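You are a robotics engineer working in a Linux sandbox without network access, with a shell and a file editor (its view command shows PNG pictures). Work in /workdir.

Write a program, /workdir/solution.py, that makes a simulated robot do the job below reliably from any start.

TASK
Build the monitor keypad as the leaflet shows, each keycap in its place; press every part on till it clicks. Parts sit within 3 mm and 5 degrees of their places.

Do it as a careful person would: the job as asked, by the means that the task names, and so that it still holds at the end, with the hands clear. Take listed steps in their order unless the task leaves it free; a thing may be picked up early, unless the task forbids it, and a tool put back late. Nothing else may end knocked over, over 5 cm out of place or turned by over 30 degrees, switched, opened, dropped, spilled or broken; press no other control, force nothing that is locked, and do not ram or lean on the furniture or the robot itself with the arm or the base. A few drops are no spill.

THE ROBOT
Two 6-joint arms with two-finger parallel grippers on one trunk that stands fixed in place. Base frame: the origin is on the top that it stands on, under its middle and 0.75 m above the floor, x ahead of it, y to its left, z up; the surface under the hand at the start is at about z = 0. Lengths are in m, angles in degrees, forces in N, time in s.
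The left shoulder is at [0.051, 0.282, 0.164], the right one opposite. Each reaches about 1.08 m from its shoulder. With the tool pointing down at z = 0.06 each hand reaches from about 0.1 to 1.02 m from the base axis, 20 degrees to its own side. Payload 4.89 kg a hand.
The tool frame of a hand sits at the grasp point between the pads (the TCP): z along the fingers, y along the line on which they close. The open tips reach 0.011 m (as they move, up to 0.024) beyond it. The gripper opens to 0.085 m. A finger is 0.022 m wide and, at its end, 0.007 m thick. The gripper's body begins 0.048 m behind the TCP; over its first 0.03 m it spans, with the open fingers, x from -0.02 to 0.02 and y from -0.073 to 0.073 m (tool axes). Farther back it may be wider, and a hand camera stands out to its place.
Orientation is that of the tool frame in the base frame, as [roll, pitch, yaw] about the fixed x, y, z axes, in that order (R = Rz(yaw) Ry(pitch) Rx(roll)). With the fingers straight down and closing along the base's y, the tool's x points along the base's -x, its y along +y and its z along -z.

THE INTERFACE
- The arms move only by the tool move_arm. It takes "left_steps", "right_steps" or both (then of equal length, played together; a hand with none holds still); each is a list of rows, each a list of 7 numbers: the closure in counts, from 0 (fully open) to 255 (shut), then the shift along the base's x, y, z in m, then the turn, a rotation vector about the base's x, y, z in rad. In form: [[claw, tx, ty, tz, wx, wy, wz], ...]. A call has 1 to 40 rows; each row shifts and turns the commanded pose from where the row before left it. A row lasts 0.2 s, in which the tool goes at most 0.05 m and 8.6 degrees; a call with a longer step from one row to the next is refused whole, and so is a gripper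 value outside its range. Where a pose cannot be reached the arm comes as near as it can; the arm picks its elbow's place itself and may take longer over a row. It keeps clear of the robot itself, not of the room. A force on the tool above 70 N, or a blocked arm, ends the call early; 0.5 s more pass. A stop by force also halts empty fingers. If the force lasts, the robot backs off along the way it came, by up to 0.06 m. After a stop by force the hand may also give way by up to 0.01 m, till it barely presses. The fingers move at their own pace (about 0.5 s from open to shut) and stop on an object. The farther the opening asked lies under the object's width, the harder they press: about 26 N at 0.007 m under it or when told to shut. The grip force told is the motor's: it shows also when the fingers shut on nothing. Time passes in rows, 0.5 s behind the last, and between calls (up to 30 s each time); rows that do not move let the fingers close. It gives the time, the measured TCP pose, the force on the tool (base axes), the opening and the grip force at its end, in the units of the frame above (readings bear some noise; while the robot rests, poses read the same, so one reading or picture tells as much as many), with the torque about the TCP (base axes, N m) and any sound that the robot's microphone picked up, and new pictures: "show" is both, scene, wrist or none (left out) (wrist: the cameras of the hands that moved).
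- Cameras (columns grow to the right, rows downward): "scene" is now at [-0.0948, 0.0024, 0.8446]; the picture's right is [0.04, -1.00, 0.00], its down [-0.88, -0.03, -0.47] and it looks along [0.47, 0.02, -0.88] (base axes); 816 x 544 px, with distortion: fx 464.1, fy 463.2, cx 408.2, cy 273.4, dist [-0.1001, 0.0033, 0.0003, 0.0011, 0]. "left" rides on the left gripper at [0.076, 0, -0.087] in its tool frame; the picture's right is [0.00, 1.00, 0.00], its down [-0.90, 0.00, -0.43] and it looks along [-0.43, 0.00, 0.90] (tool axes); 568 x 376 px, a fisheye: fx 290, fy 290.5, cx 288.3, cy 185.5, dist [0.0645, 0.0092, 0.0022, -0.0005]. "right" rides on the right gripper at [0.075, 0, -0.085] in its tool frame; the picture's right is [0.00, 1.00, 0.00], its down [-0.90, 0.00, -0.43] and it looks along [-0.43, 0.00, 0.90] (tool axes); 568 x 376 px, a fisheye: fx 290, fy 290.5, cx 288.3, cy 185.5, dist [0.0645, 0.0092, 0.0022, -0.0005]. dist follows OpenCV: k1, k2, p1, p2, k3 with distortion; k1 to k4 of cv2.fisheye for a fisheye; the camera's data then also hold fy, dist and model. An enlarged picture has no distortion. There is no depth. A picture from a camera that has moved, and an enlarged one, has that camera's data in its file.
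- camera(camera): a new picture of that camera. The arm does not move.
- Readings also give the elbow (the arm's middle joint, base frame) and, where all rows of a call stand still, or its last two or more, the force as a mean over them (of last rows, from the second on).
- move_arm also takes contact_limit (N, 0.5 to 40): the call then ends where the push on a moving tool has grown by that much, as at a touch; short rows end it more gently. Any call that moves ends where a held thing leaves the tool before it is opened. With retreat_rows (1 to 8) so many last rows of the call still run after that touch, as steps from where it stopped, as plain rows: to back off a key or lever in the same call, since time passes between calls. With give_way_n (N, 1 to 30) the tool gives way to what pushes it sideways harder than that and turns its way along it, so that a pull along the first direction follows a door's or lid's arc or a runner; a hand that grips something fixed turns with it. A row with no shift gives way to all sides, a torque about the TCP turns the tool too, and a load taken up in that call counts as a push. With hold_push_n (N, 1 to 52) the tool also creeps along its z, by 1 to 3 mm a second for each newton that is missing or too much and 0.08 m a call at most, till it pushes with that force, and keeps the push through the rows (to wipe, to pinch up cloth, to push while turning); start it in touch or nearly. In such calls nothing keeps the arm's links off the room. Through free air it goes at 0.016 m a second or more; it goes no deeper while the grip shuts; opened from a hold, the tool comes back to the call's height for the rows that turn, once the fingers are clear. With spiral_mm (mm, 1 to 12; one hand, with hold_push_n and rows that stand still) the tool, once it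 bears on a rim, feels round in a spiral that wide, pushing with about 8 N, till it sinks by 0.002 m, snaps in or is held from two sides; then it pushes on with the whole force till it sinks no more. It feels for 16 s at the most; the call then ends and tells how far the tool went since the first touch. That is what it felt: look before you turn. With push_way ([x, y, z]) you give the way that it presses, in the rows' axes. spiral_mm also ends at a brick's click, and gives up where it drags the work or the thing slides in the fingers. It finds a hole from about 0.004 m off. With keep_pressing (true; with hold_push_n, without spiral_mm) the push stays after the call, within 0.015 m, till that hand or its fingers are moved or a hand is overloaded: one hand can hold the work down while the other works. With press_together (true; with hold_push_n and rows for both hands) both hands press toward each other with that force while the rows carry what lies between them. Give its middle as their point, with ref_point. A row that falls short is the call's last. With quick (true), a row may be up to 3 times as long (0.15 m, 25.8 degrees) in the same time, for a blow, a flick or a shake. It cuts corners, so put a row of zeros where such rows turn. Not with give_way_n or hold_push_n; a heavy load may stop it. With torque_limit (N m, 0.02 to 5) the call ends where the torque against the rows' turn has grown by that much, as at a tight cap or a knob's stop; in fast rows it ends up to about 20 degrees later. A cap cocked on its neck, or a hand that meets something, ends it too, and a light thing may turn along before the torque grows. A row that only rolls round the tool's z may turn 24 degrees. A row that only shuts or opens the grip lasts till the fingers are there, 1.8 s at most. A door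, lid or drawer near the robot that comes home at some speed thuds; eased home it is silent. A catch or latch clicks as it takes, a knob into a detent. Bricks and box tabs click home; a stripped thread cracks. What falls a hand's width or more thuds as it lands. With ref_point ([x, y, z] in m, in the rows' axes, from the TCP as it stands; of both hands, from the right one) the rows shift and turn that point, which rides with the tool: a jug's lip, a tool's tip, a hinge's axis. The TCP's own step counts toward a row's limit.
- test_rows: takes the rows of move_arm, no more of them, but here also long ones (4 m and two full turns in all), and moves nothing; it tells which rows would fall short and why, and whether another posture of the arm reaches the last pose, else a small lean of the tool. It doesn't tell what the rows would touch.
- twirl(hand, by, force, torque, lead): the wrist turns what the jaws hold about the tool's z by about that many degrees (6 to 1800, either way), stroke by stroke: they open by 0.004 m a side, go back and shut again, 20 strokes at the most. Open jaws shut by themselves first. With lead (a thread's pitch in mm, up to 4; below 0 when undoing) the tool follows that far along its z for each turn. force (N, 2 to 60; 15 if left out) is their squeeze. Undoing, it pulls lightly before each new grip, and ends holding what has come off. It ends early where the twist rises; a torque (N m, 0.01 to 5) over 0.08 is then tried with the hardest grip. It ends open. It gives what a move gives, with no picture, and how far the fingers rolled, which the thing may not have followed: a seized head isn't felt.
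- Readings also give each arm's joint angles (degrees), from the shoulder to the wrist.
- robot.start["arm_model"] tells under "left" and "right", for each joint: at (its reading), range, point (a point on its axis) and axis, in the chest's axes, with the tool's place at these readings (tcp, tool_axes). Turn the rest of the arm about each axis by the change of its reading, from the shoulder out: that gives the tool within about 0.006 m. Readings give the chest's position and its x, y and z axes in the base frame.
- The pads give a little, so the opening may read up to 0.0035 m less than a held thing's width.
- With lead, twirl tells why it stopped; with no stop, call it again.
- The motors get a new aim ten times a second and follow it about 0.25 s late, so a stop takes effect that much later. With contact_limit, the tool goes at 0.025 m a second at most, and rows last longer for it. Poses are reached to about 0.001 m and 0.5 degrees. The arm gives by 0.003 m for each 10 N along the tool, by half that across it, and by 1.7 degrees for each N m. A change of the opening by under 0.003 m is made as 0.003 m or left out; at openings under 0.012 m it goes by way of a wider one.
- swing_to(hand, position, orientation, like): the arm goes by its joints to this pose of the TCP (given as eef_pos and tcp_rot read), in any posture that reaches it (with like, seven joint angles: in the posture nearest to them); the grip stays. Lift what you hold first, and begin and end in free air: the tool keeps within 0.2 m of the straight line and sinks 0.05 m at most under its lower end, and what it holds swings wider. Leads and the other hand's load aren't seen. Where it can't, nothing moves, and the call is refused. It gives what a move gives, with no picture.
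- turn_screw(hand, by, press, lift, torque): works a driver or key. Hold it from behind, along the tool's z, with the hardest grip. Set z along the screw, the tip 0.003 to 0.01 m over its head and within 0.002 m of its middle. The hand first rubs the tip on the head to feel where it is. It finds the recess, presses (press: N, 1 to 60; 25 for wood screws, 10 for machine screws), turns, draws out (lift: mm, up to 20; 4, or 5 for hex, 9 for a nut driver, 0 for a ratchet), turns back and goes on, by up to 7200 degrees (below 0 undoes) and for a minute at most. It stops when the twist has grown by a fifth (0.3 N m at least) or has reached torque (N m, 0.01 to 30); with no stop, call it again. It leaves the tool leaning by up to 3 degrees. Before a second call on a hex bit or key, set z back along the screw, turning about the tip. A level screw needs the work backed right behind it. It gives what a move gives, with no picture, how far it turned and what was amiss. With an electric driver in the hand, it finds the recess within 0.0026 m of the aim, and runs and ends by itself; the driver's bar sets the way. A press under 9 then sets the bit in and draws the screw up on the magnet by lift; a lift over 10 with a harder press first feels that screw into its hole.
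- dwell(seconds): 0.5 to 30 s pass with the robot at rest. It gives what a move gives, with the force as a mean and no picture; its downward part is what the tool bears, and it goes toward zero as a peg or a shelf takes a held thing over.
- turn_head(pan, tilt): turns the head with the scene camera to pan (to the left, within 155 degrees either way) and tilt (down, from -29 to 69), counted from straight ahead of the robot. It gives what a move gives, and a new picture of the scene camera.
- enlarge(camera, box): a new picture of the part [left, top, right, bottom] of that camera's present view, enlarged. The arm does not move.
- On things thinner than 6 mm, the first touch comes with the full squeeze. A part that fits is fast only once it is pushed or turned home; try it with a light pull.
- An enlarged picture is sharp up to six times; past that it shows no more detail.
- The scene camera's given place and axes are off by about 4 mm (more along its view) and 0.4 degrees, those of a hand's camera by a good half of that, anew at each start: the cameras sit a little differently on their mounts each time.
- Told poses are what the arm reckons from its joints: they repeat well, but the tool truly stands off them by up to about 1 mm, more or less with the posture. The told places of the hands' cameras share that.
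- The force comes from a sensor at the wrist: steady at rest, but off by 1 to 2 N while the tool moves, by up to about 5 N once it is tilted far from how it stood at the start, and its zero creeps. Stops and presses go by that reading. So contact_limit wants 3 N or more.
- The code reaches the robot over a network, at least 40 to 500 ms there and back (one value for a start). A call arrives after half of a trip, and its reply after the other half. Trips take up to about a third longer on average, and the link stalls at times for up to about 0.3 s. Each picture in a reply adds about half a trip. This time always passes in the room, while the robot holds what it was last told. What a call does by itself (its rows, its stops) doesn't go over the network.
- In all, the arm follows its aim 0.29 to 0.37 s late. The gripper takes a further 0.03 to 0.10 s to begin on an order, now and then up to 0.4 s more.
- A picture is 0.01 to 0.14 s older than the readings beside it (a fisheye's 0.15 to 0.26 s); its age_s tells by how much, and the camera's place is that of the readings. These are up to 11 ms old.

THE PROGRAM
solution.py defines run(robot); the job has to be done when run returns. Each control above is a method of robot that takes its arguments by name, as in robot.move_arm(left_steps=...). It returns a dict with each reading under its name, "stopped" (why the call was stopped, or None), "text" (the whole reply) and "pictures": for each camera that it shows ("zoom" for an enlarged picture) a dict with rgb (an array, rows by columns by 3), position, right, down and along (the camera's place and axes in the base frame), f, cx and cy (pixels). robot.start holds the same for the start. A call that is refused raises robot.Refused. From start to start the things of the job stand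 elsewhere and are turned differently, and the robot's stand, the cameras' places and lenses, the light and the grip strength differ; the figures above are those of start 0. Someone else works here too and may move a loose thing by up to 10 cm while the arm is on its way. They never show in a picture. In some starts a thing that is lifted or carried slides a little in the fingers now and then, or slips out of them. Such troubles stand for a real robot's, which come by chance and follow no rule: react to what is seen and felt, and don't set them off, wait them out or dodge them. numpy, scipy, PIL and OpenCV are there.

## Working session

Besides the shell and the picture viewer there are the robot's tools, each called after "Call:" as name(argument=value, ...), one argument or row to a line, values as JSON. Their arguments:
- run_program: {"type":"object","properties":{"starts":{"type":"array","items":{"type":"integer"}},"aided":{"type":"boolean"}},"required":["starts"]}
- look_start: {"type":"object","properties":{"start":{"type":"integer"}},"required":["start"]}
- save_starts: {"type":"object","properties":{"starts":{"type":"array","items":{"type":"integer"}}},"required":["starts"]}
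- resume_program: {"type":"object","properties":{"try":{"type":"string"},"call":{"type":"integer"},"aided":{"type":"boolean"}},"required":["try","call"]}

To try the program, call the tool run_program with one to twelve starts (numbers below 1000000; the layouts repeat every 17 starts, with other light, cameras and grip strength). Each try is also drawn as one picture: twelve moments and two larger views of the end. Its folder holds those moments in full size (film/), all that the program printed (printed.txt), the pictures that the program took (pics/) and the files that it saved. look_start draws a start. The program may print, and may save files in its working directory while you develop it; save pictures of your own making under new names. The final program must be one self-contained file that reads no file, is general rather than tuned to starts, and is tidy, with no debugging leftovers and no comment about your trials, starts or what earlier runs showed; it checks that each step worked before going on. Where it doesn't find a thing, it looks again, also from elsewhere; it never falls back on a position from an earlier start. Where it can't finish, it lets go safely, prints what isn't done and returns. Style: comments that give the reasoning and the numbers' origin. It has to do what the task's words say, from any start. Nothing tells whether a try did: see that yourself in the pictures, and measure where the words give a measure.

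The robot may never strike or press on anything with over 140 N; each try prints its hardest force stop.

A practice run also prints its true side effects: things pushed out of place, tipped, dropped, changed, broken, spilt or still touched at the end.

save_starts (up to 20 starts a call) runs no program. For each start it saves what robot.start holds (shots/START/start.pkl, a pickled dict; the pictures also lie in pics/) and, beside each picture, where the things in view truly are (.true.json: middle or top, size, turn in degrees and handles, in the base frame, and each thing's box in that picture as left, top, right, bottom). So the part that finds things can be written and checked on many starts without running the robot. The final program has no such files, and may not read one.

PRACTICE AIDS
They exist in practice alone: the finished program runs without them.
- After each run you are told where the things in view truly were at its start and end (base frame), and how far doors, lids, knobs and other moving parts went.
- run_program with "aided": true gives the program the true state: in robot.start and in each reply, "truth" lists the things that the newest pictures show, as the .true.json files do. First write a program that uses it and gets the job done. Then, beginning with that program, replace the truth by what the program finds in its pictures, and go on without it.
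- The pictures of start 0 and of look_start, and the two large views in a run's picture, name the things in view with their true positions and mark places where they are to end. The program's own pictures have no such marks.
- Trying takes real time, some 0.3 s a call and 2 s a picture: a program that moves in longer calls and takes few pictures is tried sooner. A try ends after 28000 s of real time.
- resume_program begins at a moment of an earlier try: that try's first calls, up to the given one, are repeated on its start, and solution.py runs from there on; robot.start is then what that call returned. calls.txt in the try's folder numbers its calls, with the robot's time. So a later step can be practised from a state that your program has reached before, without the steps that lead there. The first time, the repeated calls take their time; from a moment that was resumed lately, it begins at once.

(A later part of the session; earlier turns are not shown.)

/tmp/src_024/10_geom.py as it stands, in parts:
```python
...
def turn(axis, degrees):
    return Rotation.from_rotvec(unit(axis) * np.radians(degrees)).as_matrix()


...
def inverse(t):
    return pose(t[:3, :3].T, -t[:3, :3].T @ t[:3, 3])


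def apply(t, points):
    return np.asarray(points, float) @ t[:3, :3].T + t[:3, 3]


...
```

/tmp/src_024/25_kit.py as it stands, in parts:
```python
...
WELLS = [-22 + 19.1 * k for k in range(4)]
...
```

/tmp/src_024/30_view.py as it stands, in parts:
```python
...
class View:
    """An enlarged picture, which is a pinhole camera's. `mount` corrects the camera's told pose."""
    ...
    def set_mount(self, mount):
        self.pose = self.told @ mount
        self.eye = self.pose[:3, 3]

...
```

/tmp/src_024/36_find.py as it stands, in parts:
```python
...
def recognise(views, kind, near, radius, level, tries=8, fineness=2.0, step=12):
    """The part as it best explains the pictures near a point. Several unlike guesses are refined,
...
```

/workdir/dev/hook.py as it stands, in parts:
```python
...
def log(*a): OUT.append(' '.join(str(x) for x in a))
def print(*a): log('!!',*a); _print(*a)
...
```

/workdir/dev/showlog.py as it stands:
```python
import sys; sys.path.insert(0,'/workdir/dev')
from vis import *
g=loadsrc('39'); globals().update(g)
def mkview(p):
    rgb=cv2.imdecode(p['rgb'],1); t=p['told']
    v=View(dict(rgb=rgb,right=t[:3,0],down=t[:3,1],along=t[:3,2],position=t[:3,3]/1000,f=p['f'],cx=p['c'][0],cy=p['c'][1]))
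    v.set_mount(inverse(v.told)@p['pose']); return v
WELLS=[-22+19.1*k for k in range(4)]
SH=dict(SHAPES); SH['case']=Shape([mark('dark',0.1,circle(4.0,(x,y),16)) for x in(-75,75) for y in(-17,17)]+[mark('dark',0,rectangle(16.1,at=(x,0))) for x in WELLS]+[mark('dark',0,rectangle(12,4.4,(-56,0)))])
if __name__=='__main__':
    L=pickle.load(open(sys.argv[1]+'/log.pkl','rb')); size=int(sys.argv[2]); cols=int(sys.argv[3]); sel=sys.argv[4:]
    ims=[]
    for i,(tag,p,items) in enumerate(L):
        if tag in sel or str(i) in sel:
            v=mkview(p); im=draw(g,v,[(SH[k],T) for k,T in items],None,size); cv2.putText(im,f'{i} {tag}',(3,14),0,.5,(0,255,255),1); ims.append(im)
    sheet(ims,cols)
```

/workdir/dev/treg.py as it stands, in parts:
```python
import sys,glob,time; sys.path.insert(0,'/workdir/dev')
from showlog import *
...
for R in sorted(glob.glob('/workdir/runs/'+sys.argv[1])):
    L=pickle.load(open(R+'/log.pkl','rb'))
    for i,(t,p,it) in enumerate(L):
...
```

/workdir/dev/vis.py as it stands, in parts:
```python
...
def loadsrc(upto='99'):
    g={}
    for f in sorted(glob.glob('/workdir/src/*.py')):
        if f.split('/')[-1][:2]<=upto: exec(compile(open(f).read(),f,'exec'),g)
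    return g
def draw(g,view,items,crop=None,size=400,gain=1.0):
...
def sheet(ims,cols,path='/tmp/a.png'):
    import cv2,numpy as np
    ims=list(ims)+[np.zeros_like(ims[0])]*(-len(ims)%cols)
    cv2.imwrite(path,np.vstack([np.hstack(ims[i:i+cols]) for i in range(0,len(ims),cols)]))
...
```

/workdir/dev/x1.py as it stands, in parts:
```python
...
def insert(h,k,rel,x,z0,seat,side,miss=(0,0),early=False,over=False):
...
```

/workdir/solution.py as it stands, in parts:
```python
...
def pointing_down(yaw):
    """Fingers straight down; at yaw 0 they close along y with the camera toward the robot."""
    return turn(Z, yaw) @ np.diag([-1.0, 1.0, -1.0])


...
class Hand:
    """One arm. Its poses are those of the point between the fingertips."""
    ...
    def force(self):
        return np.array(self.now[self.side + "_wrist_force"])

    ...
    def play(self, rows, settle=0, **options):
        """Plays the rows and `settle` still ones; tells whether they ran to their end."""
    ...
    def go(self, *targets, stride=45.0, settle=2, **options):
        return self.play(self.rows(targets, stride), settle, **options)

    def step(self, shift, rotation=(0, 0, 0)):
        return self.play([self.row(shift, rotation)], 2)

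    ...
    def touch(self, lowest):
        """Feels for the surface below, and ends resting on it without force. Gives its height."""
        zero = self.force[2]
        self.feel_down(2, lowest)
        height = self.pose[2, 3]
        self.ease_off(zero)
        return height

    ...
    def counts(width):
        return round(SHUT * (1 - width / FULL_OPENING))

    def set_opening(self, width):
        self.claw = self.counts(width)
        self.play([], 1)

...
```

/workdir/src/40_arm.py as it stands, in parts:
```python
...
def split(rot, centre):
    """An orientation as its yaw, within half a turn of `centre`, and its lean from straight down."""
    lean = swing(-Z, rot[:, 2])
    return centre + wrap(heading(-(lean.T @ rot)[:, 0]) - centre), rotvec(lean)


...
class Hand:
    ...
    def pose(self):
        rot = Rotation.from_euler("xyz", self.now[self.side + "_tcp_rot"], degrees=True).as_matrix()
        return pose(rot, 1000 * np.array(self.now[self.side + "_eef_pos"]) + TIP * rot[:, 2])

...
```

```bash
cd /workdir; grep -n "70 N" runs/025_start16/calls.txt | head; head -3 runs/025_start16/calls.txt | cut -c1-300; python3 dev/showlog.py runs/025_start16 500 3 135 136 137; cp /tmp/a.png /tmp/b.png;  python3 dev/showlog.py runs/025_start3 760 2 31 41; cp /tmp/a.png /tmp/c.png; python3 dev/showlog.py runs/025_start1 640 3 15 38 48 55 56 57
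```

```text
1 2.2 s move_arm
2 5.1 s move_arm
3 6.3 s turn_head
```

View /tmp/b.png

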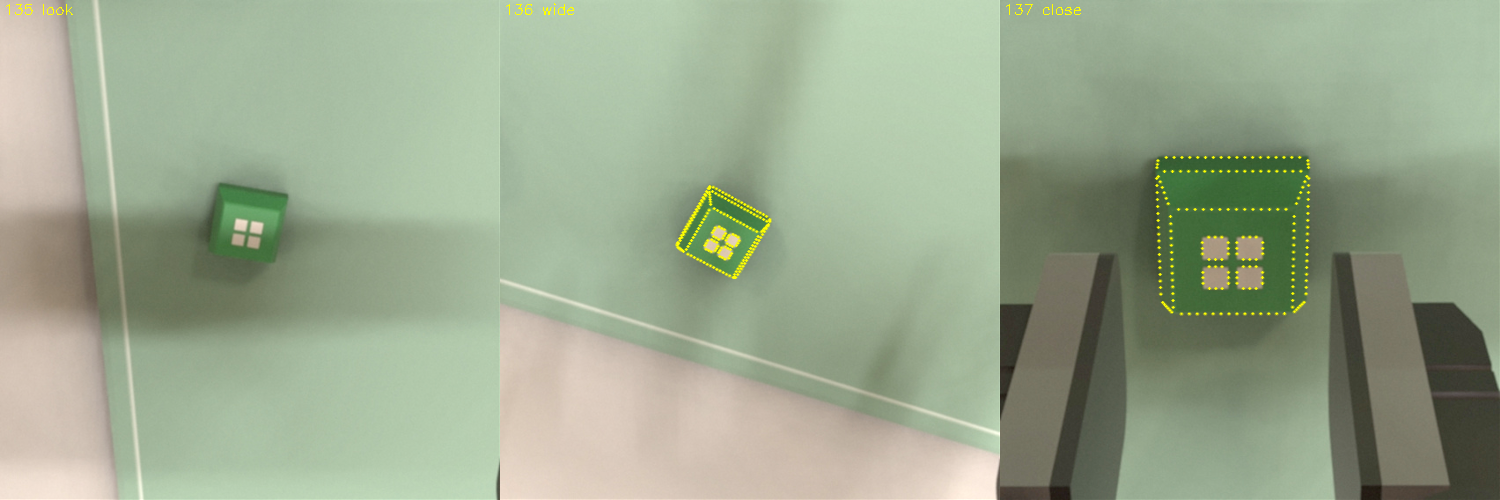

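View /tmp/c.png

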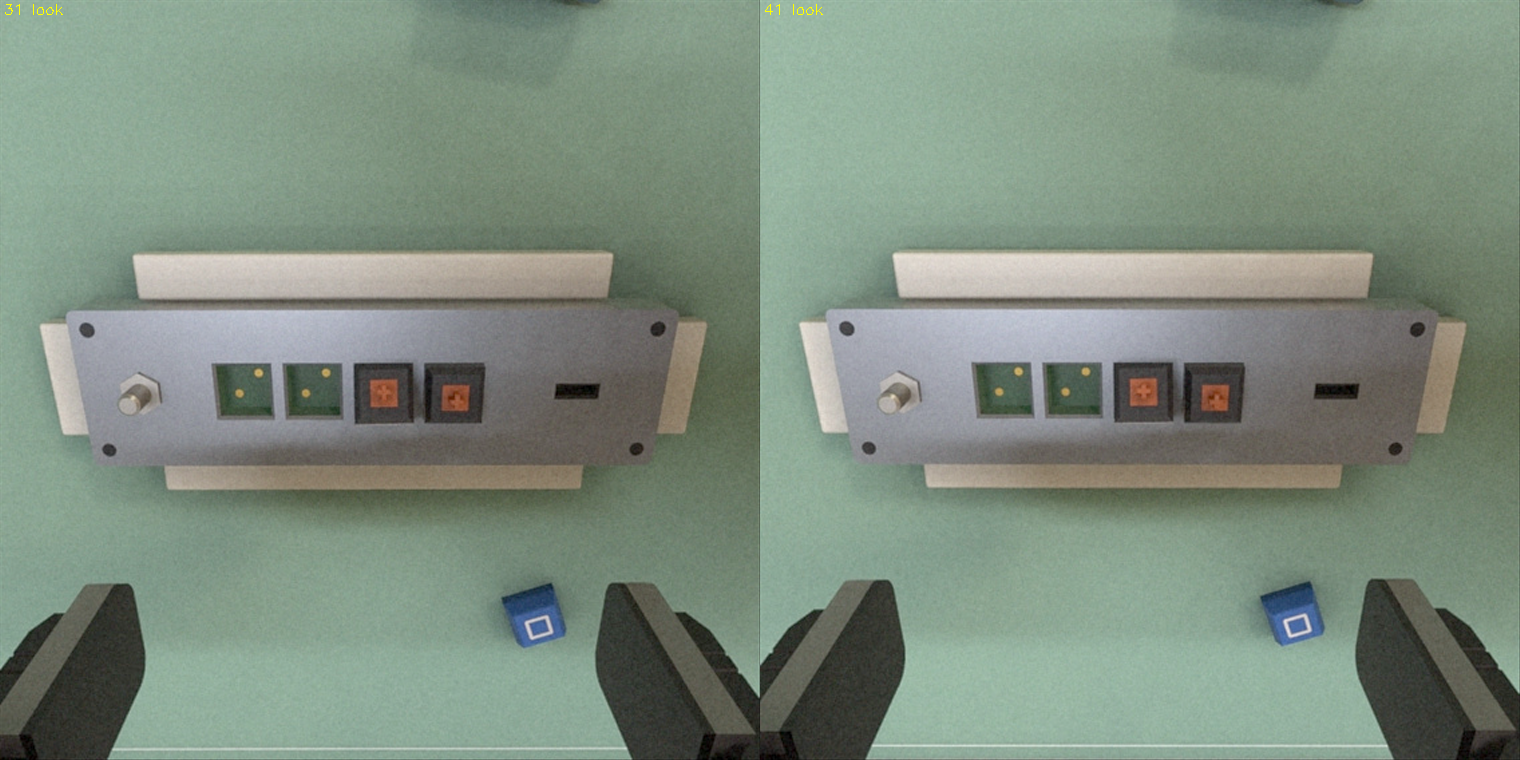

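View /tmp/a.png

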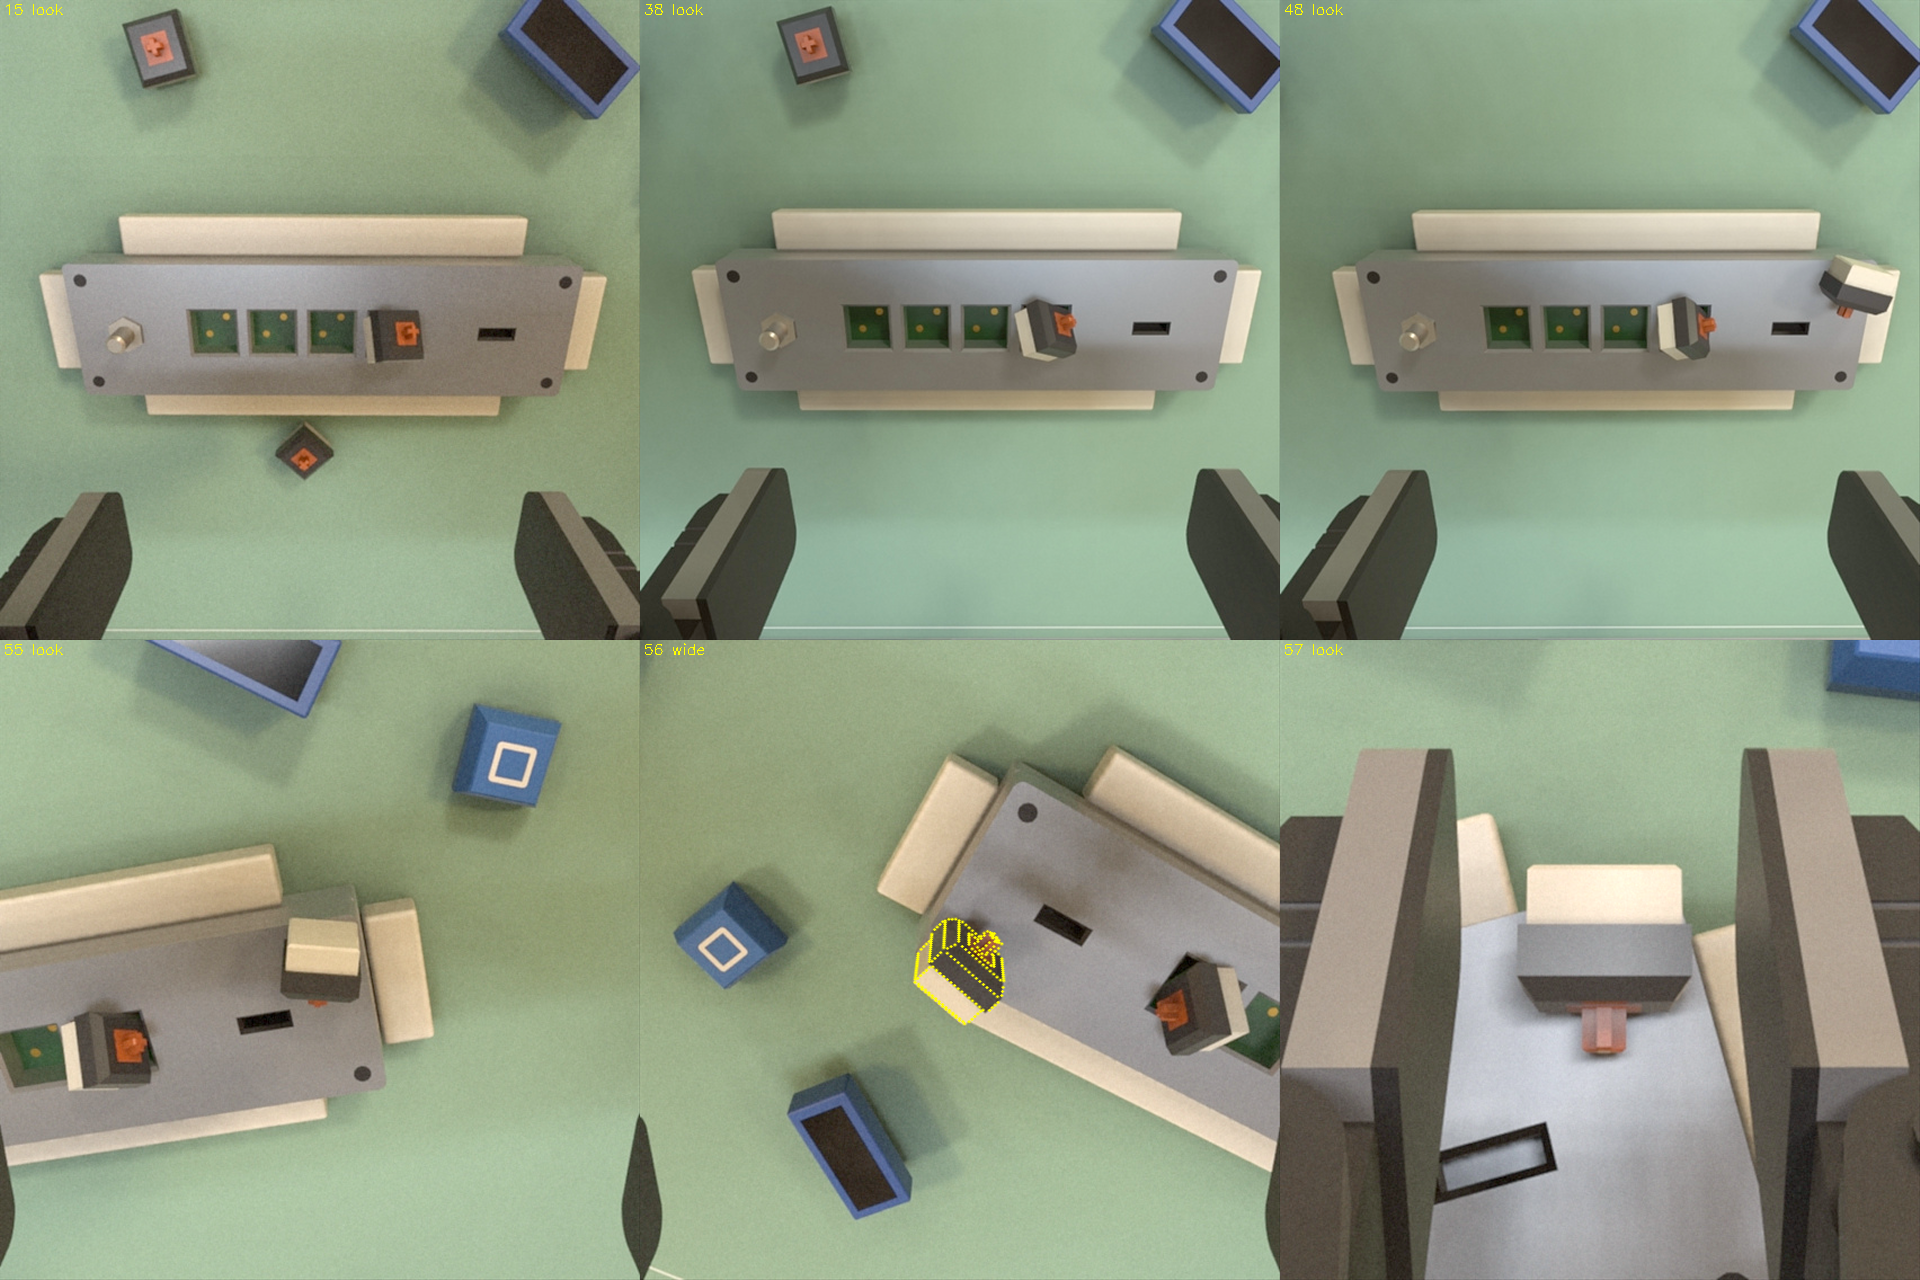

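```bash
cd /workdir; cat dev/vis.py; cat > dev/t4.py <<'E'
import sys,re,time; sys.path.insert(0,'/workdir/dev')
from vis import *
g=loadsrc('59'); globals().update(g)
def mkview(p):
    rgb=cv2.imdecode(p['rgb'],1); t=p['told']
    v=View(dict(rgb=rgb,right=t[:3,0],down=t[:3,1],along=t[:3,2],position=t[:3,3]/1000,f=p['f'],cx=p['c'][0],cy=p['c'][1]))
    v.set_mount(inverse(v.told)@p['pose']); v.board=p['board']; return v
np.set_printoptions(precision=1,suppress=True)
ims=[]
for run in sys.argv[1:]:
    L=pickle.load(open(run+'/log.pkl','rb')); txt=open(run+'/log.txt').read()
    m=re.findall(r'calib \[.*?\] \[.*?\] \[(.*?)\] (\S+)',txt)[-1]
    case=pose(turn(Z,float(m[1])),[float(x) for x in m[0].split()])
    idx=[int(i) for i in re.findall(r'== switch at key \d picture (\d+)\nsurvey',txt)][:5]
    for i in idx:
        v=mkview(L[i][1]); out=[]; items=[]
        t0=time.process_time()
        for x in WELLS:
            p=recognise([v],'switch',apply(case,(x,0,6)),6,case[2,3]-2.5,4,1.6,15)
            out.append('%.2f/%.2f t%3.0f'%(p.merit,p.fit,p.tilt)); items.append((p.shape,p.place))
        print(run[-7:],i,' | '.join(out),'%.1fs'%(time.process_time()-t0))
        im=draw(g,v,[it for it in items],None,900)[330:570,100:800]; cv2.putText(im,f'{run[-7:]} {i}',(3,14),0,.5,(0,255,255),1); ims.append(im)
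sheet(ims,2)
E
python3 dev/t4.py runs/025_start1 runs/025_start2 runs/025_start3 runs/025_start16
```

```text
import glob,pickle,json
def loadsrc(upto='99'):
    g={}
    for f in sorted(glob.glob('/workdir/src/*.py')):
        if f.split('/')[-1][:2]<=upto: exec(compile(open(f).read(),f,'exec'),g)
    return g
def draw(g,view,items,crop=None,size=400,gain=1.0):
    import cv2,numpy as np
    if crop is None: c=view.size/2; half=view.size[0]/2
    else: c=view.project(crop[0]); half=crop[1]*view.scale(crop[0])
    k=size/2/half; M=np.array([[k,0,size/2-k*c[0]],[0,k,size/2-k*c[1]]])
    im=cv2.warpAffine(view.rgb,M,(size,size),flags=cv2.INTER_CUBIC)
    im=np.clip(255*(np.clip(im*gain,0,255)/200)**0.75,0,255).astype(np.uint8)[...,::-1].copy()
    for shape,place in items:
        p,_=shape.visible_edges(g['apply'](g['inverse'](place),view.eye))
        for u in (view.project(g['apply'](place,p))-c)*k+size/2: cv2.circle(im,(int(u[0]*16),int(u[1]*16)),14,(0,255,255),-1,cv2.LINE_AA,4)
    return im
def sheet(ims,cols,path='/tmp/a.png'):
    import cv2,numpy as np
    ims=list(ims)+[np.zeros_like(ims[0])]*(-len(ims)%cols)
    cv2.imwrite(path,np.vstack([np.hstack(ims[i:i+cols]) for i in range(0,len(ims),cols)]))
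def loadpic(path):
    import cv2,numpy as np
    j=json.load(open(path[:-4]+'.json')); j['rgb']=cv2.imread(path)[...,::-1]; return j
def unpack(p):
    import cv2
    p=dict(p); p['rgb']=cv2.imdecode(p['rgb'],1); return p
_start1 15 0.00/0.85 t 26 | 0.00/0.09 t 53 | 0.00/-0.07 t 86 | 0.00/0.14 t111 1.0s
_start1 25 0.12/0.95 t 23 | 0.00/0.03 t 54 | 0.00/-0.02 t109 | 0.00/0.07 t111 1.0s
_start1 38 0.06/0.66 t 57 | 0.00/-0.03 t 54 | 0.00/-0.13 t 54 | 0.00/-0.24 t107 0.9s
_start1 48 0.04/0.58 t 84 | 0.00/-0.01 t 54 | 0.00/-0.18 t 57 | 0.00/-0.09 t111 1.0s
_start1 58 0.09/0.76 t 85 | 0.00/0.10 t 53 | 0.00/-0.11 t 83 | 0.00/0.08 t111 1.0s
_start2 15 0.00/0.34 t 87 | 0.00/0.13 t109 | 0.00/-0.04 t109 | 0.00/0.01 t136 1.0s
_start2 31 0.19/1.49 t  4 | 0.13/0.92 t  2 | 0.00/0.19 t 50 | 0.00/-0.02 t137 1.0s
_start2 47 0.19/1.51 t  4 | 0.27/1.51 t  2 | 0.23/1.37 t  5 | 0.00/-0.00 t139 1.0s
_start3 15 0.00/0.34 t 85 | 0.08/1.24 t 19 | 0.00/0.10 t109 | 0.00/0.10 t178 0.9s
_start3 31 0.23/1.50 t  3 | 0.34/1.61 t 15 | 0.00/0.15 t110 | 0.00/0.07 t109 0.9s
_start3 41 0.25/1.50 t  2 | 0.34/1.53 t 21 | 0.00/0.04 t109 | 0.00/-0.02 t178 1.0s
_start3 51 0.25/1.52 t  2 | 0.35/1.37 t 13 | 0.00/0.04 t111 | 0.00/0.05 t178 1.0s
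_start3 61 0.24/1.51 t  2 | 0.29/1.19 t 12 | 0.00/0.01 t110 | 0.00/0.06 t140 1.0s
start16 15 0.00/0.17 t109 | 0.00/0.15 t110 | 0.00/-0.12 t109 | 0.00/0.02 t110 1.0s
start16 31 0.23/1.52 t  0 | 0.00/-0.01 t111 | 0.00/-0.11 t111 | 0.00/-0.03 t179 1.0s
start16 50 0.21/1.51 t  1 | 0.30/1.41 t  2 | 0.00/0.21 t 87 | 0.00/-0.00 t110 1.0s
```

View /tmp/a.png

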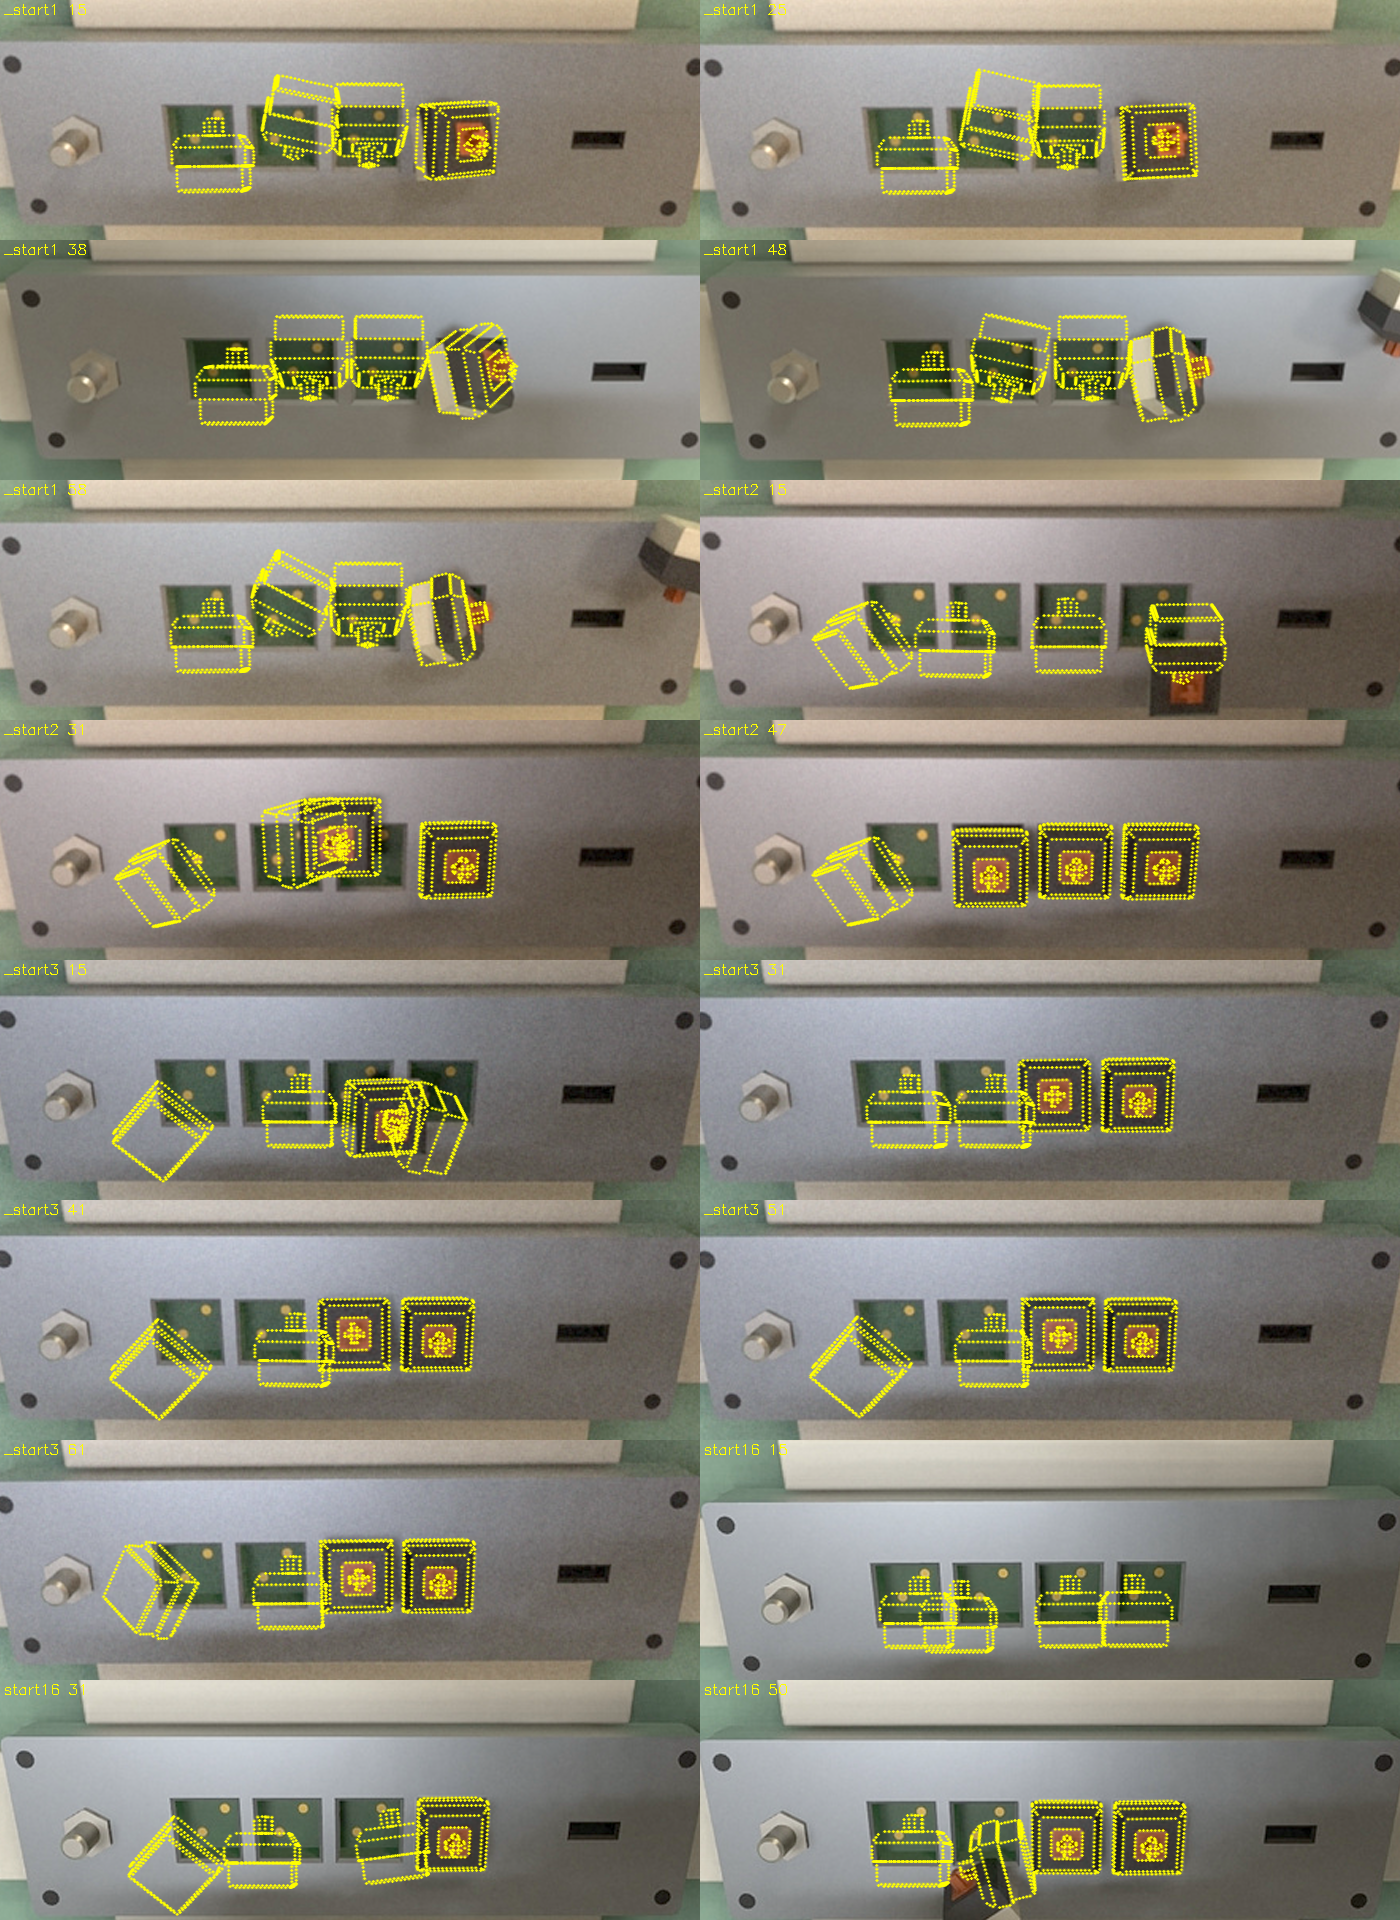

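```bash
cd /workdir; cat > dev/e13.py <<'E'

np.set_printoptions(precision=1, suppress=True, linewidth=200)
def run(robot):
    h=Hand(robot,'right')
    h.claw=h.counts(22)
    for yaw in (0,50):
        h.go(pose(pointing_down(yaw),(450,-230,40)))
        h.go(pose(pointing_down(yaw),(450,-230,12)))
        zero=h.force[2]
        z=h.touch(3); print('board',z,'zero',zero)
        h.step(2*Z)
        for k in range(5):
            f0=h.force[2]-zero; z0=h.pose[2,3]
            h.claw=h.counts(0); ok=h.play([],1)
            print(k,'before %.1f N z %.1f'%(f0,z0),'after',h.force-zero*Z,'w %.1f'%h.width,'z %.1f'%h.pose[2,3],h.now['stopped'])
            if not ok: break
            h.step(4*Z); h.set_opening(22); h.step(-3*Z); h.step(-2*Z)
        h.step(10*Z); h.set_opening(22)
E
cat src/*.py dev/e13.py > solution.py
```

```text
(no output)
```

Call:
run_program(
  starts=[16],
  aided=true,
)

```text
start 16: the program ran to its end; ended at 112 s after 74 calls; force stops 0; side effects: none; picture: runs/026_start16/film.png
truly, at the start (base frame, m): black key switch middle [0.351, 0.281, 0.015], turned 64.0 degrees; black key switch middle [0.365, 0.114, 0.015], turned -2.0 degrees; black key switch middle [0.322, 0.132, 0.015], turned 112.0 degrees; black key switch middle [0.407, 0.109, 0.015], turned -88.0 degrees; yellow keycap middle [0.364, -0.225, 0.012], turned -66.0 degrees; blue keycap middle [0.44, -0.134, 0.012], turned 34.0 degrees; green keycap middle [0.395, -0.283, 0.012], turned 169.0 degrees; red keycap middle [0.37, -0.152, 0.012], turned 80.0 degrees; blue display module middle [0.231, 0.189, 0.015], turned -11.0 degrees; black volume knob middle [0.314, -0.278, 0.015], turned 176.0 degrees; leaflet middle [0.646, -0.005,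 0.133], turned -90.0 degrees; bezel clips carton middle [0.688, 0.345, 0.021], turned -96.0 degrees; yellow cloth middle [0.404, 0.422, 0.022], its own corners [[0.294, 0.391, 0.001], [0.418, 0.385, 0.001], [0.448, 0.502, 0.001], [0.375, 0.368, 0.022]], 18% lying open; feet carton middle [0.688, -0.435, 0.025], turned -83.0 degrees; hinges carton middle [0.678, 0.465, 0.026], turned -93.0 degrees; grey keypad case middle [0.378, -0.005, 0.022], turned -90.0 degrees
truly, at the end (base frame, m): black key switch middle [0.351, 0.281, 0.015], turned 64.0 degrees; black key switch middle [0.365, 0.114, 0.015], turned -2.0 degrees; black key switch middle [0.322, 0.132, 0.015], turned 112.0 degrees; black key switch middle [0.407, 0.109, 0.015], turned -87.0 degrees; yellow keycap middle [0.364, -0.225, 0.012], turned -66.0 degrees; blue keycap middle [0.44, -0.134, 0.012], turned 34.0 degrees; green keycap middle [0.395, -0.283, 0.012], turned 170.0 degrees; red keycap middle [0.37, -0.152, 0.012], turned 80.0 degrees; blue display module middle [0.231, 0.189, 0.015], turned -11.0 degrees; black volume knob middle [0.314, -0.278, 0.015], turned 176.0 degrees; grey keypad case middle [0.378, -0.005, 0.022], turned -90.0 degrees; green kit board middle [0.378, -0.005, 0.008], turned -90.0 degrees; leaflet middle [0.646, -0.005, 0.133], turned -90.0 degrees; feet carton middle [0.688, -0.435, 0.025], turned -83.0 degrees; bezel clips carton middle [0.688, 0.345, 0.021], turned -96.0 degrees; yellow cloth middle [0.404, 0.422, 0.022], its own corners [[0.294, 0.391, 0.001], [0.418, 0.385, 0.001], [0.448, 0.502, 0.001], [0.375, 0.368, 0.022]], 18% lying open
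board 7.099999999999998 zero 0.3
0 before -0.3 N z 9.0 after [ 0.5  0.  -0.4] w 0.0 z 9.0 None
1 before 0.5 N z 7.7 after [-0.2 -0.2  0.4] w 0.0 z 7.7 None
2 before 0.9 N z 7.3 after [-0.7  0.5 -0.1] w 0.0 z 7.5 None
3 before 3.2 N z 7.2 after [-0.4  0.7  2.3] w 0.0 z 7.0 None
4 before 6.0 N z 6.8 after [-0.8 -0.3  5.3] w 0.0 z 6.7 None
board 7.200036554081091 zero 0.7
0 before -0.5 N z 8.9 after [-0.1  0.2 -0.4] w 0.0 z 8.9 None
1 before -0.1 N z 7.6 after [-0.3  0.4 -0.2] w 0.0 z 7.6 None
2 before 1.5 N z 7.1 after [ 1.1 -0.5 -0.2] w 0.0 z 7.0 None
3 before 3.8 N z 7.1 after [-2.4 -0.3  4.6] w 0.0 z 7.0 None
4 before 7.0 N z 7.1 after [-1.3  0.2  9. ] w 0.0 z 7.0 None
```

```bash
cd /workdir; ls runs/025_start16/pics | wc -l; ls runs/025_start16/pics | tail -5; grep -n enlarge runs/025_start16/calls.txt | sed -n 136,139p; n=$(grep -n enlarge runs/025_start16/calls.txt | sed -n 138p | cut -d: -f1); sed -n "$n,$((n+10))p" runs/025_start16/calls.txt
```

```text
476
997_zoom.png
998_zoom.json
998_zoom.png
999_zoom.json
999_zoom.png
738:738 1478.8 s enlarge
740:740 1483.1 s enlarge
743:743 1491.1 s enlarge
752:752 1506.0 s enlarge
743 1491.1 s enlarge
744 1494.0 s move_arm
745 1495.5 s move_arm
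746 1497.0 s move_arm
747 1498.5 s move_arm
748 1499.6 s move_arm
749 1500.7 s move_arm
750 1502.0 s move_arm
751 1505.7 s move_arm
752 1506.0 s enlarge
753 1513.9 s move_arm
```

```bash
cd /workdir; cat > dev/e14.py <<'E'

np.set_printoptions(precision=2, suppress=True, linewidth=200)
def run(robot):
    r=robot.start
    print(r['right_eef_pos'],r['right_tcp_rot'],r['right_wrist_force'],r['right_grip_width'])
    def snap(name):
        p=robot.enlarge(camera='right',box=[220,150,350,236])['pictures']['zoom']; cv2.imwrite(name,p['rgb'][...,::-1])
    snap('before.png')
    r=robot.move_arm(right_steps=[[255,0,0,0,0,0,0]])
    print(r['text'][:900])
    snap('after.png')
E
cat src/*.py dev/e14.py > solution.py
```

```text
(no output)
```

Call:
resume_program(
  try="025_start16",
  call=747,
  aided=true,
)

```text
start 16: the program ran to its end; ended at 1501 s after 3 calls; force stops 0; side effects: kp green is still touched; picture: runs/027_start16/film.png
truly, at the start (base frame, m): black key switch middle [0.351, 0.281, 0.015], turned 64.0 degrees; black key switch middle [0.365, 0.114, 0.015], turned -2.0 degrees; black key switch middle [0.322, 0.132, 0.015], turned 112.0 degrees; black key switch middle [0.407, 0.109, 0.015], turned -88.0 degrees; yellow keycap middle [0.364, -0.225, 0.012], turned -66.0 degrees; blue keycap middle [0.44, -0.134, 0.012], turned 34.0 degrees; green keycap middle [0.395, -0.283, 0.012], turned 169.0 degrees; red keycap middle [0.37, -0.152, 0.012], turned 80.0 degrees; blue display module middle [0.231, 0.189, 0.015], turned -11.0 degrees; black volume knob middle [0.314, -0.278, 0.015], turned 176.0 degrees; leaflet middle [0.646, -0.005, 0.133], turned -90.0 degrees; bezel clips carton middle [0.688, 0.345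, 0.021], turned -96.0 degrees; yellow cloth middle [0.404, 0.422, 0.022], its own corners [[0.294, 0.391, 0.001], [0.418, 0.385, 0.001], [0.448, 0.502, 0.001], [0.375, 0.368, 0.022]], 18% lying open; feet carton middle [0.688, -0.435, 0.025], turned -83.0 degrees; hinges carton middle [0.678, 0.465, 0.026], turned -93.0 degrees; grey keypad case middle [0.378, -0.005, 0.022], turned -90.0 degrees
truly, at the end (base frame, m): black key switch middle [0.379, -0.022, 0.028], turned -90.0 degrees; black key switch middle [0.379, -0.003, 0.026], turned -90.0 degrees; black key switch middle [0.379, -0.041, 0.028], turned -179.0 degrees; black key switch middle [0.379, 0.016, 0.027], turned -90.0 degrees; yellow keycap middle [0.379, 0.016, 0.036], turned 0.0 degrees; blue keycap middle [0.379, -0.003, 0.036], turned 91.0 degrees; green keycap middle [0.395, -0.284, 0.014], turned 170.0 degrees; red keycap middle [0.37, -0.152, 0.012], turned 80.0 degrees; blue display module middle [0.379, 0.05, 0.027], turned 90.0 degrees; black volume knob middle [0.314, -0.278, 0.015], turned 176.0 degrees; grey keypad case middle [0.379, -0.006, 0.022], turned -90.0 degrees; green kit board middle [0.378, -0.005, 0.008], turned -90.0 degrees; feet carton middle [0.688, -0.435, 0.025], turned -83.0 degrees; yellow cloth middle [0.404, 0.422, 0.022], its own corners [[0.294, 0.391, 0.001], [0.418, 0.385, 0.001], [0.448, 0.502, 0.001], [0.375, 0.368, 0.022]], 18% lying open; leaflet middle [0.646, -0.005, 0.133], turned -90.0 degrees; ribbons carton middle [0.668, -0.555, 0.025], turned -88.0 degrees
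[0.3929, -0.2834, 0.0324] [179.9, 0.9, 169.5] [0.0, -0.7, -0.3] 0.0216
time_s: 1500.3
left_eef_pos: [0.449, 0.3594, 0.3599]
left_tcp_rot: [179.8, 0.1, 179.7]
left_wrist_force: [1.1, -1.2, -1.0]
left_mean force: [1.06, -1.19, -0.84]
left_torque: [0.19, 0.15, 0.02]
left_grip_width: 0.0221
left_gripper_force: 0.1
left_joint angles: [-10.9, -16.5, 0.0, 102.1, 85.7, 90.2, -11.2]
left_elbow: [-0.0571, 0.39, 0.571]
right_eef_pos: [0.3928, -0.2834, 0.0323]
right_tcp_rot: [179.9, 0.9, 169.5]
right_wrist_force: [0.3, -0.9, -0.1]
right_mean force: [0.25, -0.76, -0.02]
right_torque: [0.16, 0.07, 0.01]
right_grip_width: 0.0179
right_gripper_force: 37.6
right_joint angles: [0.5, -0.2, 0.0, 144.0, 144.6, 90.1, 11.0]
right_elbow: [0.0581, -0.413, 0.5892]
right joints allow a turn about the tool's z of: [160.0, -180.0]
chest position: [0.0, -0.0001, 0.1641]
chest axes: [[1.0, 0.0, 0.0], [0.0, 1.0, 0.0], [0.0, 0.0, 1.0]]
head pan, tilt: [-0.1, 62.0]
```

```bash
cd /workdir; cat > dev/e14.py <<'E'

np.set_printoptions(precision=2, suppress=True, linewidth=200)
def run(robot):
    h=Hand(robot,'right'); h.claw=h.counts(22); ims=[]
    def snap():
        r=robot.enlarge(camera='right',box=[238,140,338,206]); ims.append(cv2.resize(r['pictures']['zoom']['rgb'][...,::-1],(330,218)))
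        return [t for t in r['truth'] if 'green key' in t['name']]
    print(snap())
    for dz in (0,-1,0,0,-1,0,0):
      for mode in ('shut','7 under','2 under'):
        h.step(dz*Z); dz=0
        f0=h.force[2]
        h.set_opening({'shut':0,'7 under':11,'2 under':16}[mode])
        t=snap()[0]
        print(mode,'z %.1f f0 %.1f f'%(h.pose[2,3],f0),h.force,'w %.1f grip %.0f'%(h.width,h.now['right_gripper_force']),h.now['stopped'],t['middle'])
        h.set_opening(22)
    ims+=[0*ims[0]]*(-len(ims)%6)
    cv2.imwrite('grips.png',np.vstack([np.hstack(ims[i:i+6]) for i in range(0,len(ims),6)]))
E
cat src/*.py dev/e14.py > solution.py
```

```text
(no output)
```

Call:
resume_program(
  try="025_start16",
  call=747,
  aided=true,
)

```text
start 16: the program crashed; ended at 1499 s after 0 calls; force stops 0; side effects: none; picture: runs/028_start16/film.png
truly, at the start (base frame, m): black key switch middle [0.351, 0.281, 0.015], turned 64.0 degrees; black key switch middle [0.365, 0.114, 0.015], turned -2.0 degrees; black key switch middle [0.322, 0.132, 0.015], turned 112.0 degrees; black key switch middle [0.407, 0.109, 0.015], turned -88.0 degrees; yellow keycap middle [0.364, -0.225, 0.012], turned -66.0 degrees; blue keycap middle [0.44, -0.134, 0.012], turned 34.0 degrees; green keycap middle [0.395, -0.283, 0.012], turned 169.0 degrees; red keycap middle [0.37, -0.152, 0.012], turned 80.0 degrees; blue display module middle [0.231, 0.189, 0.015], turned -11.0 degrees; black volume knob middle [0.314, -0.278, 0.015], turned 176.0 degrees; leaflet middle [0.646, -0.005, 0.133], turned -90.0 degrees; bezel clips carton middle [0.688, 0.345, 0.021], turned -96.0 degrees; yellow cloth middle [0.404, 0.422, 0.022], its own corners [[0.294, 0.391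, 0.001], [0.418, 0.385, 0.001], [0.448, 0.502, 0.001], [0.375, 0.368, 0.022]], 18% lying open; feet carton middle [0.688, -0.435, 0.025], turned -83.0 degrees; hinges carton middle [0.678, 0.465, 0.026], turned -93.0 degrees; grey keypad case middle [0.378, -0.005, 0.022], turned -90.0 degrees
truly, at the end (base frame, m): black key switch middle [0.379, -0.022, 0.028], turned -90.0 degrees; black key switch middle [0.379, -0.041, 0.028], turned -179.0 degrees; yellow keycap middle [0.379, 0.016, 0.036], turned 0.0 degrees; blue keycap middle [0.379, -0.003, 0.036], turned 91.0 degrees; green keycap middle [0.395, -0.283, 0.012], turned 169.0 degrees; red keycap middle [0.37, -0.152, 0.012], turned 80.0 degrees; blue display module middle [0.379, 0.05, 0.027], turned 90.0 degrees; black volume knob middle [0.314, -0.278, 0.015], turned 176.0 degrees; grey keypad case middle [0.379, -0.006, 0.022], turned -90.0 degrees; green kit board middle [0.378, -0.005, 0.008], turned -90.0 degrees; feet carton middle [0.688, -0.435, 0.025], turned -83.0 degrees; yellow cloth middle [0.404, 0.422, 0.022], its own corners [[0.294, 0.391, 0.001], [0.418, 0.385, 0.001], [0.448, 0.502, 0.001], [0.375, 0.368, 0.022]], 18% lying open; leaflet middle [0.646, -0.005, 0.133], turned -90.0 degrees; ribbons carton middle [0.668, -0.555, 0.025], turned -88.0 degrees; bezel clips carton middle [0.688, 0.345, 0.021], turned -96.0 degrees; hinges carton middle [0.678, 0.465, 0.026], turned -93.0 degrees
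Traceback (most recent call last):
  File "solution.py", line 1467, in run
    h=Hand(robot,'right'); h.claw=h.counts(22); ims=[]
  File "solution.py", line 703, in __init__
    self.lens = robot.start["pictures"][side]
                ~~~~~~~~~~~~~~~~~~~~~~~^^^^^^
KeyError: 'right'
```

```bash
cd /workdir; sed -i "s|    h=Hand(robot,'right'); h.claw|    robot.start=robot.camera(camera='right'); h=Hand(robot,'right'); h.claw|" dev/e14.py; sed -i "s|h=Hand(robot,'right'); h.claw=h.counts(22); ims|r0=robot.dwell(seconds=0.5); r0['pictures']=robot.start['pictures']; robot.start=r0; h=Hand(robot,'right'); h.claw=h.counts(22); ims|" dev/e14.py; cat src/*.py dev/e14.py > solution.py; head -c 400 shots/0/pics/000_scene.true.json
```

```text
{"time_s": 0.0, "things": [{"name": "black key switch", "centre": [0.472, 0.247, 0.015], "size": [0.016, 0.016, 0.016], "yaw": 97.0, "tilt": 0, "foot_top_z": [0.007, 0.023], "box": [301, 216, 310, 224]}, {"name": "black key switch", "centre": [0.477, 0.101, 0.015], "size": [0.016, 0.016, 0.016], "yaw": -78.0, "tilt": 0, "foot_top_z": [0.007, 0.023], "box": [368, 215, 377, 225]}, {"name": "black ke
```

Call:
resume_program(
  try="025_start16",
  call=747,
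  aided=true,
)

```text
start 16: the program crashed; ended at 1504 s after 6 calls; force stops 0; side effects: kp green is still touched; picture: runs/029_start16/film.png
truly, at the start (base frame, m): black key switch middle [0.351, 0.281, 0.015], turned 64.0 degrees; black key switch middle [0.365, 0.114, 0.015], turned -2.0 degrees; black key switch middle [0.322, 0.132, 0.015], turned 112.0 degrees; black key switch middle [0.407, 0.109, 0.015], turned -88.0 degrees; yellow keycap middle [0.364, -0.225, 0.012], turned -66.0 degrees; blue keycap middle [0.44, -0.134, 0.012], turned 34.0 degrees; green keycap middle [0.395, -0.283, 0.012], turned 169.0 degrees; red keycap middle [0.37, -0.152, 0.012], turned 80.0 degrees; blue display module middle [0.231, 0.189, 0.015], turned -11.0 degrees; black volume knob middle [0.314, -0.278, 0.015], turned 176.0 degrees; leaflet middle [0.646, -0.005, 0.133], turned -90.0 degrees; bezel clips carton middle [0.688, 0.345, 0.021], turned -96.0 degrees; yellow cloth middle [0.404, 0.422, 0.022], its own corners [[0.294, 0.391, 0.001], [0.418, 0.385, 0.001], [0.448, 0.502, 0.001], [0.375, 0.368, 0.022]], 18% lying open; feet carton middle [0.688, -0.435, 0.025], turned -83.0 degrees; hinges carton middle [0.678, 0.465, 0.026], turned -93.0 degrees; grey keypad case middle [0.378, -0.005, 0.022], turned -90.0 degrees
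truly, at the end (base frame, m): black key switch middle [0.379, -0.022, 0.028], turned -90.0 degrees; black key switch middle [0.379, -0.041, 0.028], turned -179.0 degrees; yellow keycap middle [0.379, 0.016, 0.036], turned 0.0 degrees; blue keycap middle [0.379, -0.003, 0.036], turned 91.0 degrees; green keycap middle [0.395, -0.283, 0.012], turned 170.0 degrees; red keycap middle [0.37, -0.152, 0.012], turned 80.0 degrees; blue display module middle [0.379, 0.05, 0.027], turned 90.0 degrees; black volume knob middle [0.314, -0.278, 0.015], turned 176.0 degrees; grey keypad case middle [0.379, -0.006, 0.022], turned -90.0 degrees; green kit board middle [0.378, -0.005, 0.008], turned -90.0 degrees; feet carton middle [0.688, -0.435, 0.025], turned -83.0 degrees; yellow cloth middle [0.404, 0.422, 0.022], its own corners [[0.294, 0.391, 0.001], [0.418, 0.385, 0.001], [0.448, 0.502, 0.001], [0.375, 0.368, 0.022]], 18% lying open; leaflet middle [0.646, -0.005, 0.133], turned -90.0 degrees; ribbons carton middle [0.668, -0.555, 0.025], turned -88.0 degrees; bezel clips carton middle [0.688, 0.345, 0.021], turned -96.0 degrees; hinges carton middle [0.678, 0.465, 0.026], turned -93.0 degrees
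[{'name': 'green keycap', 'centre': [0.395, -0.283, 0.012], 'size': [0.018, 0.018, 0.01], 'yaw': 169.0, 'tilt': 0, 'foot_top_z': [0.007, 0.017]}]
Traceback (most recent call last):
  File "solution.py", line 1478, in run
    print(mode,'z %.1f f0 %.1f f'%(h.pose[2,3],f0),h.force,'w %.1f grip %.0f'%(h.width,h.now['right_gripper_force']),h.now['stopped'],t['middle'])
                                                                                                                                      ~^^^^^^^^^^
KeyError: 'middle'
```

```bash
cd /workdir; sed -i "s|t\['middle'\]|t['centre'],t['tilt'],t['foot_top_z']|" dev/e14.py; cat src/*.py dev/e14.py > solution.py
```

```text
(no output)
```

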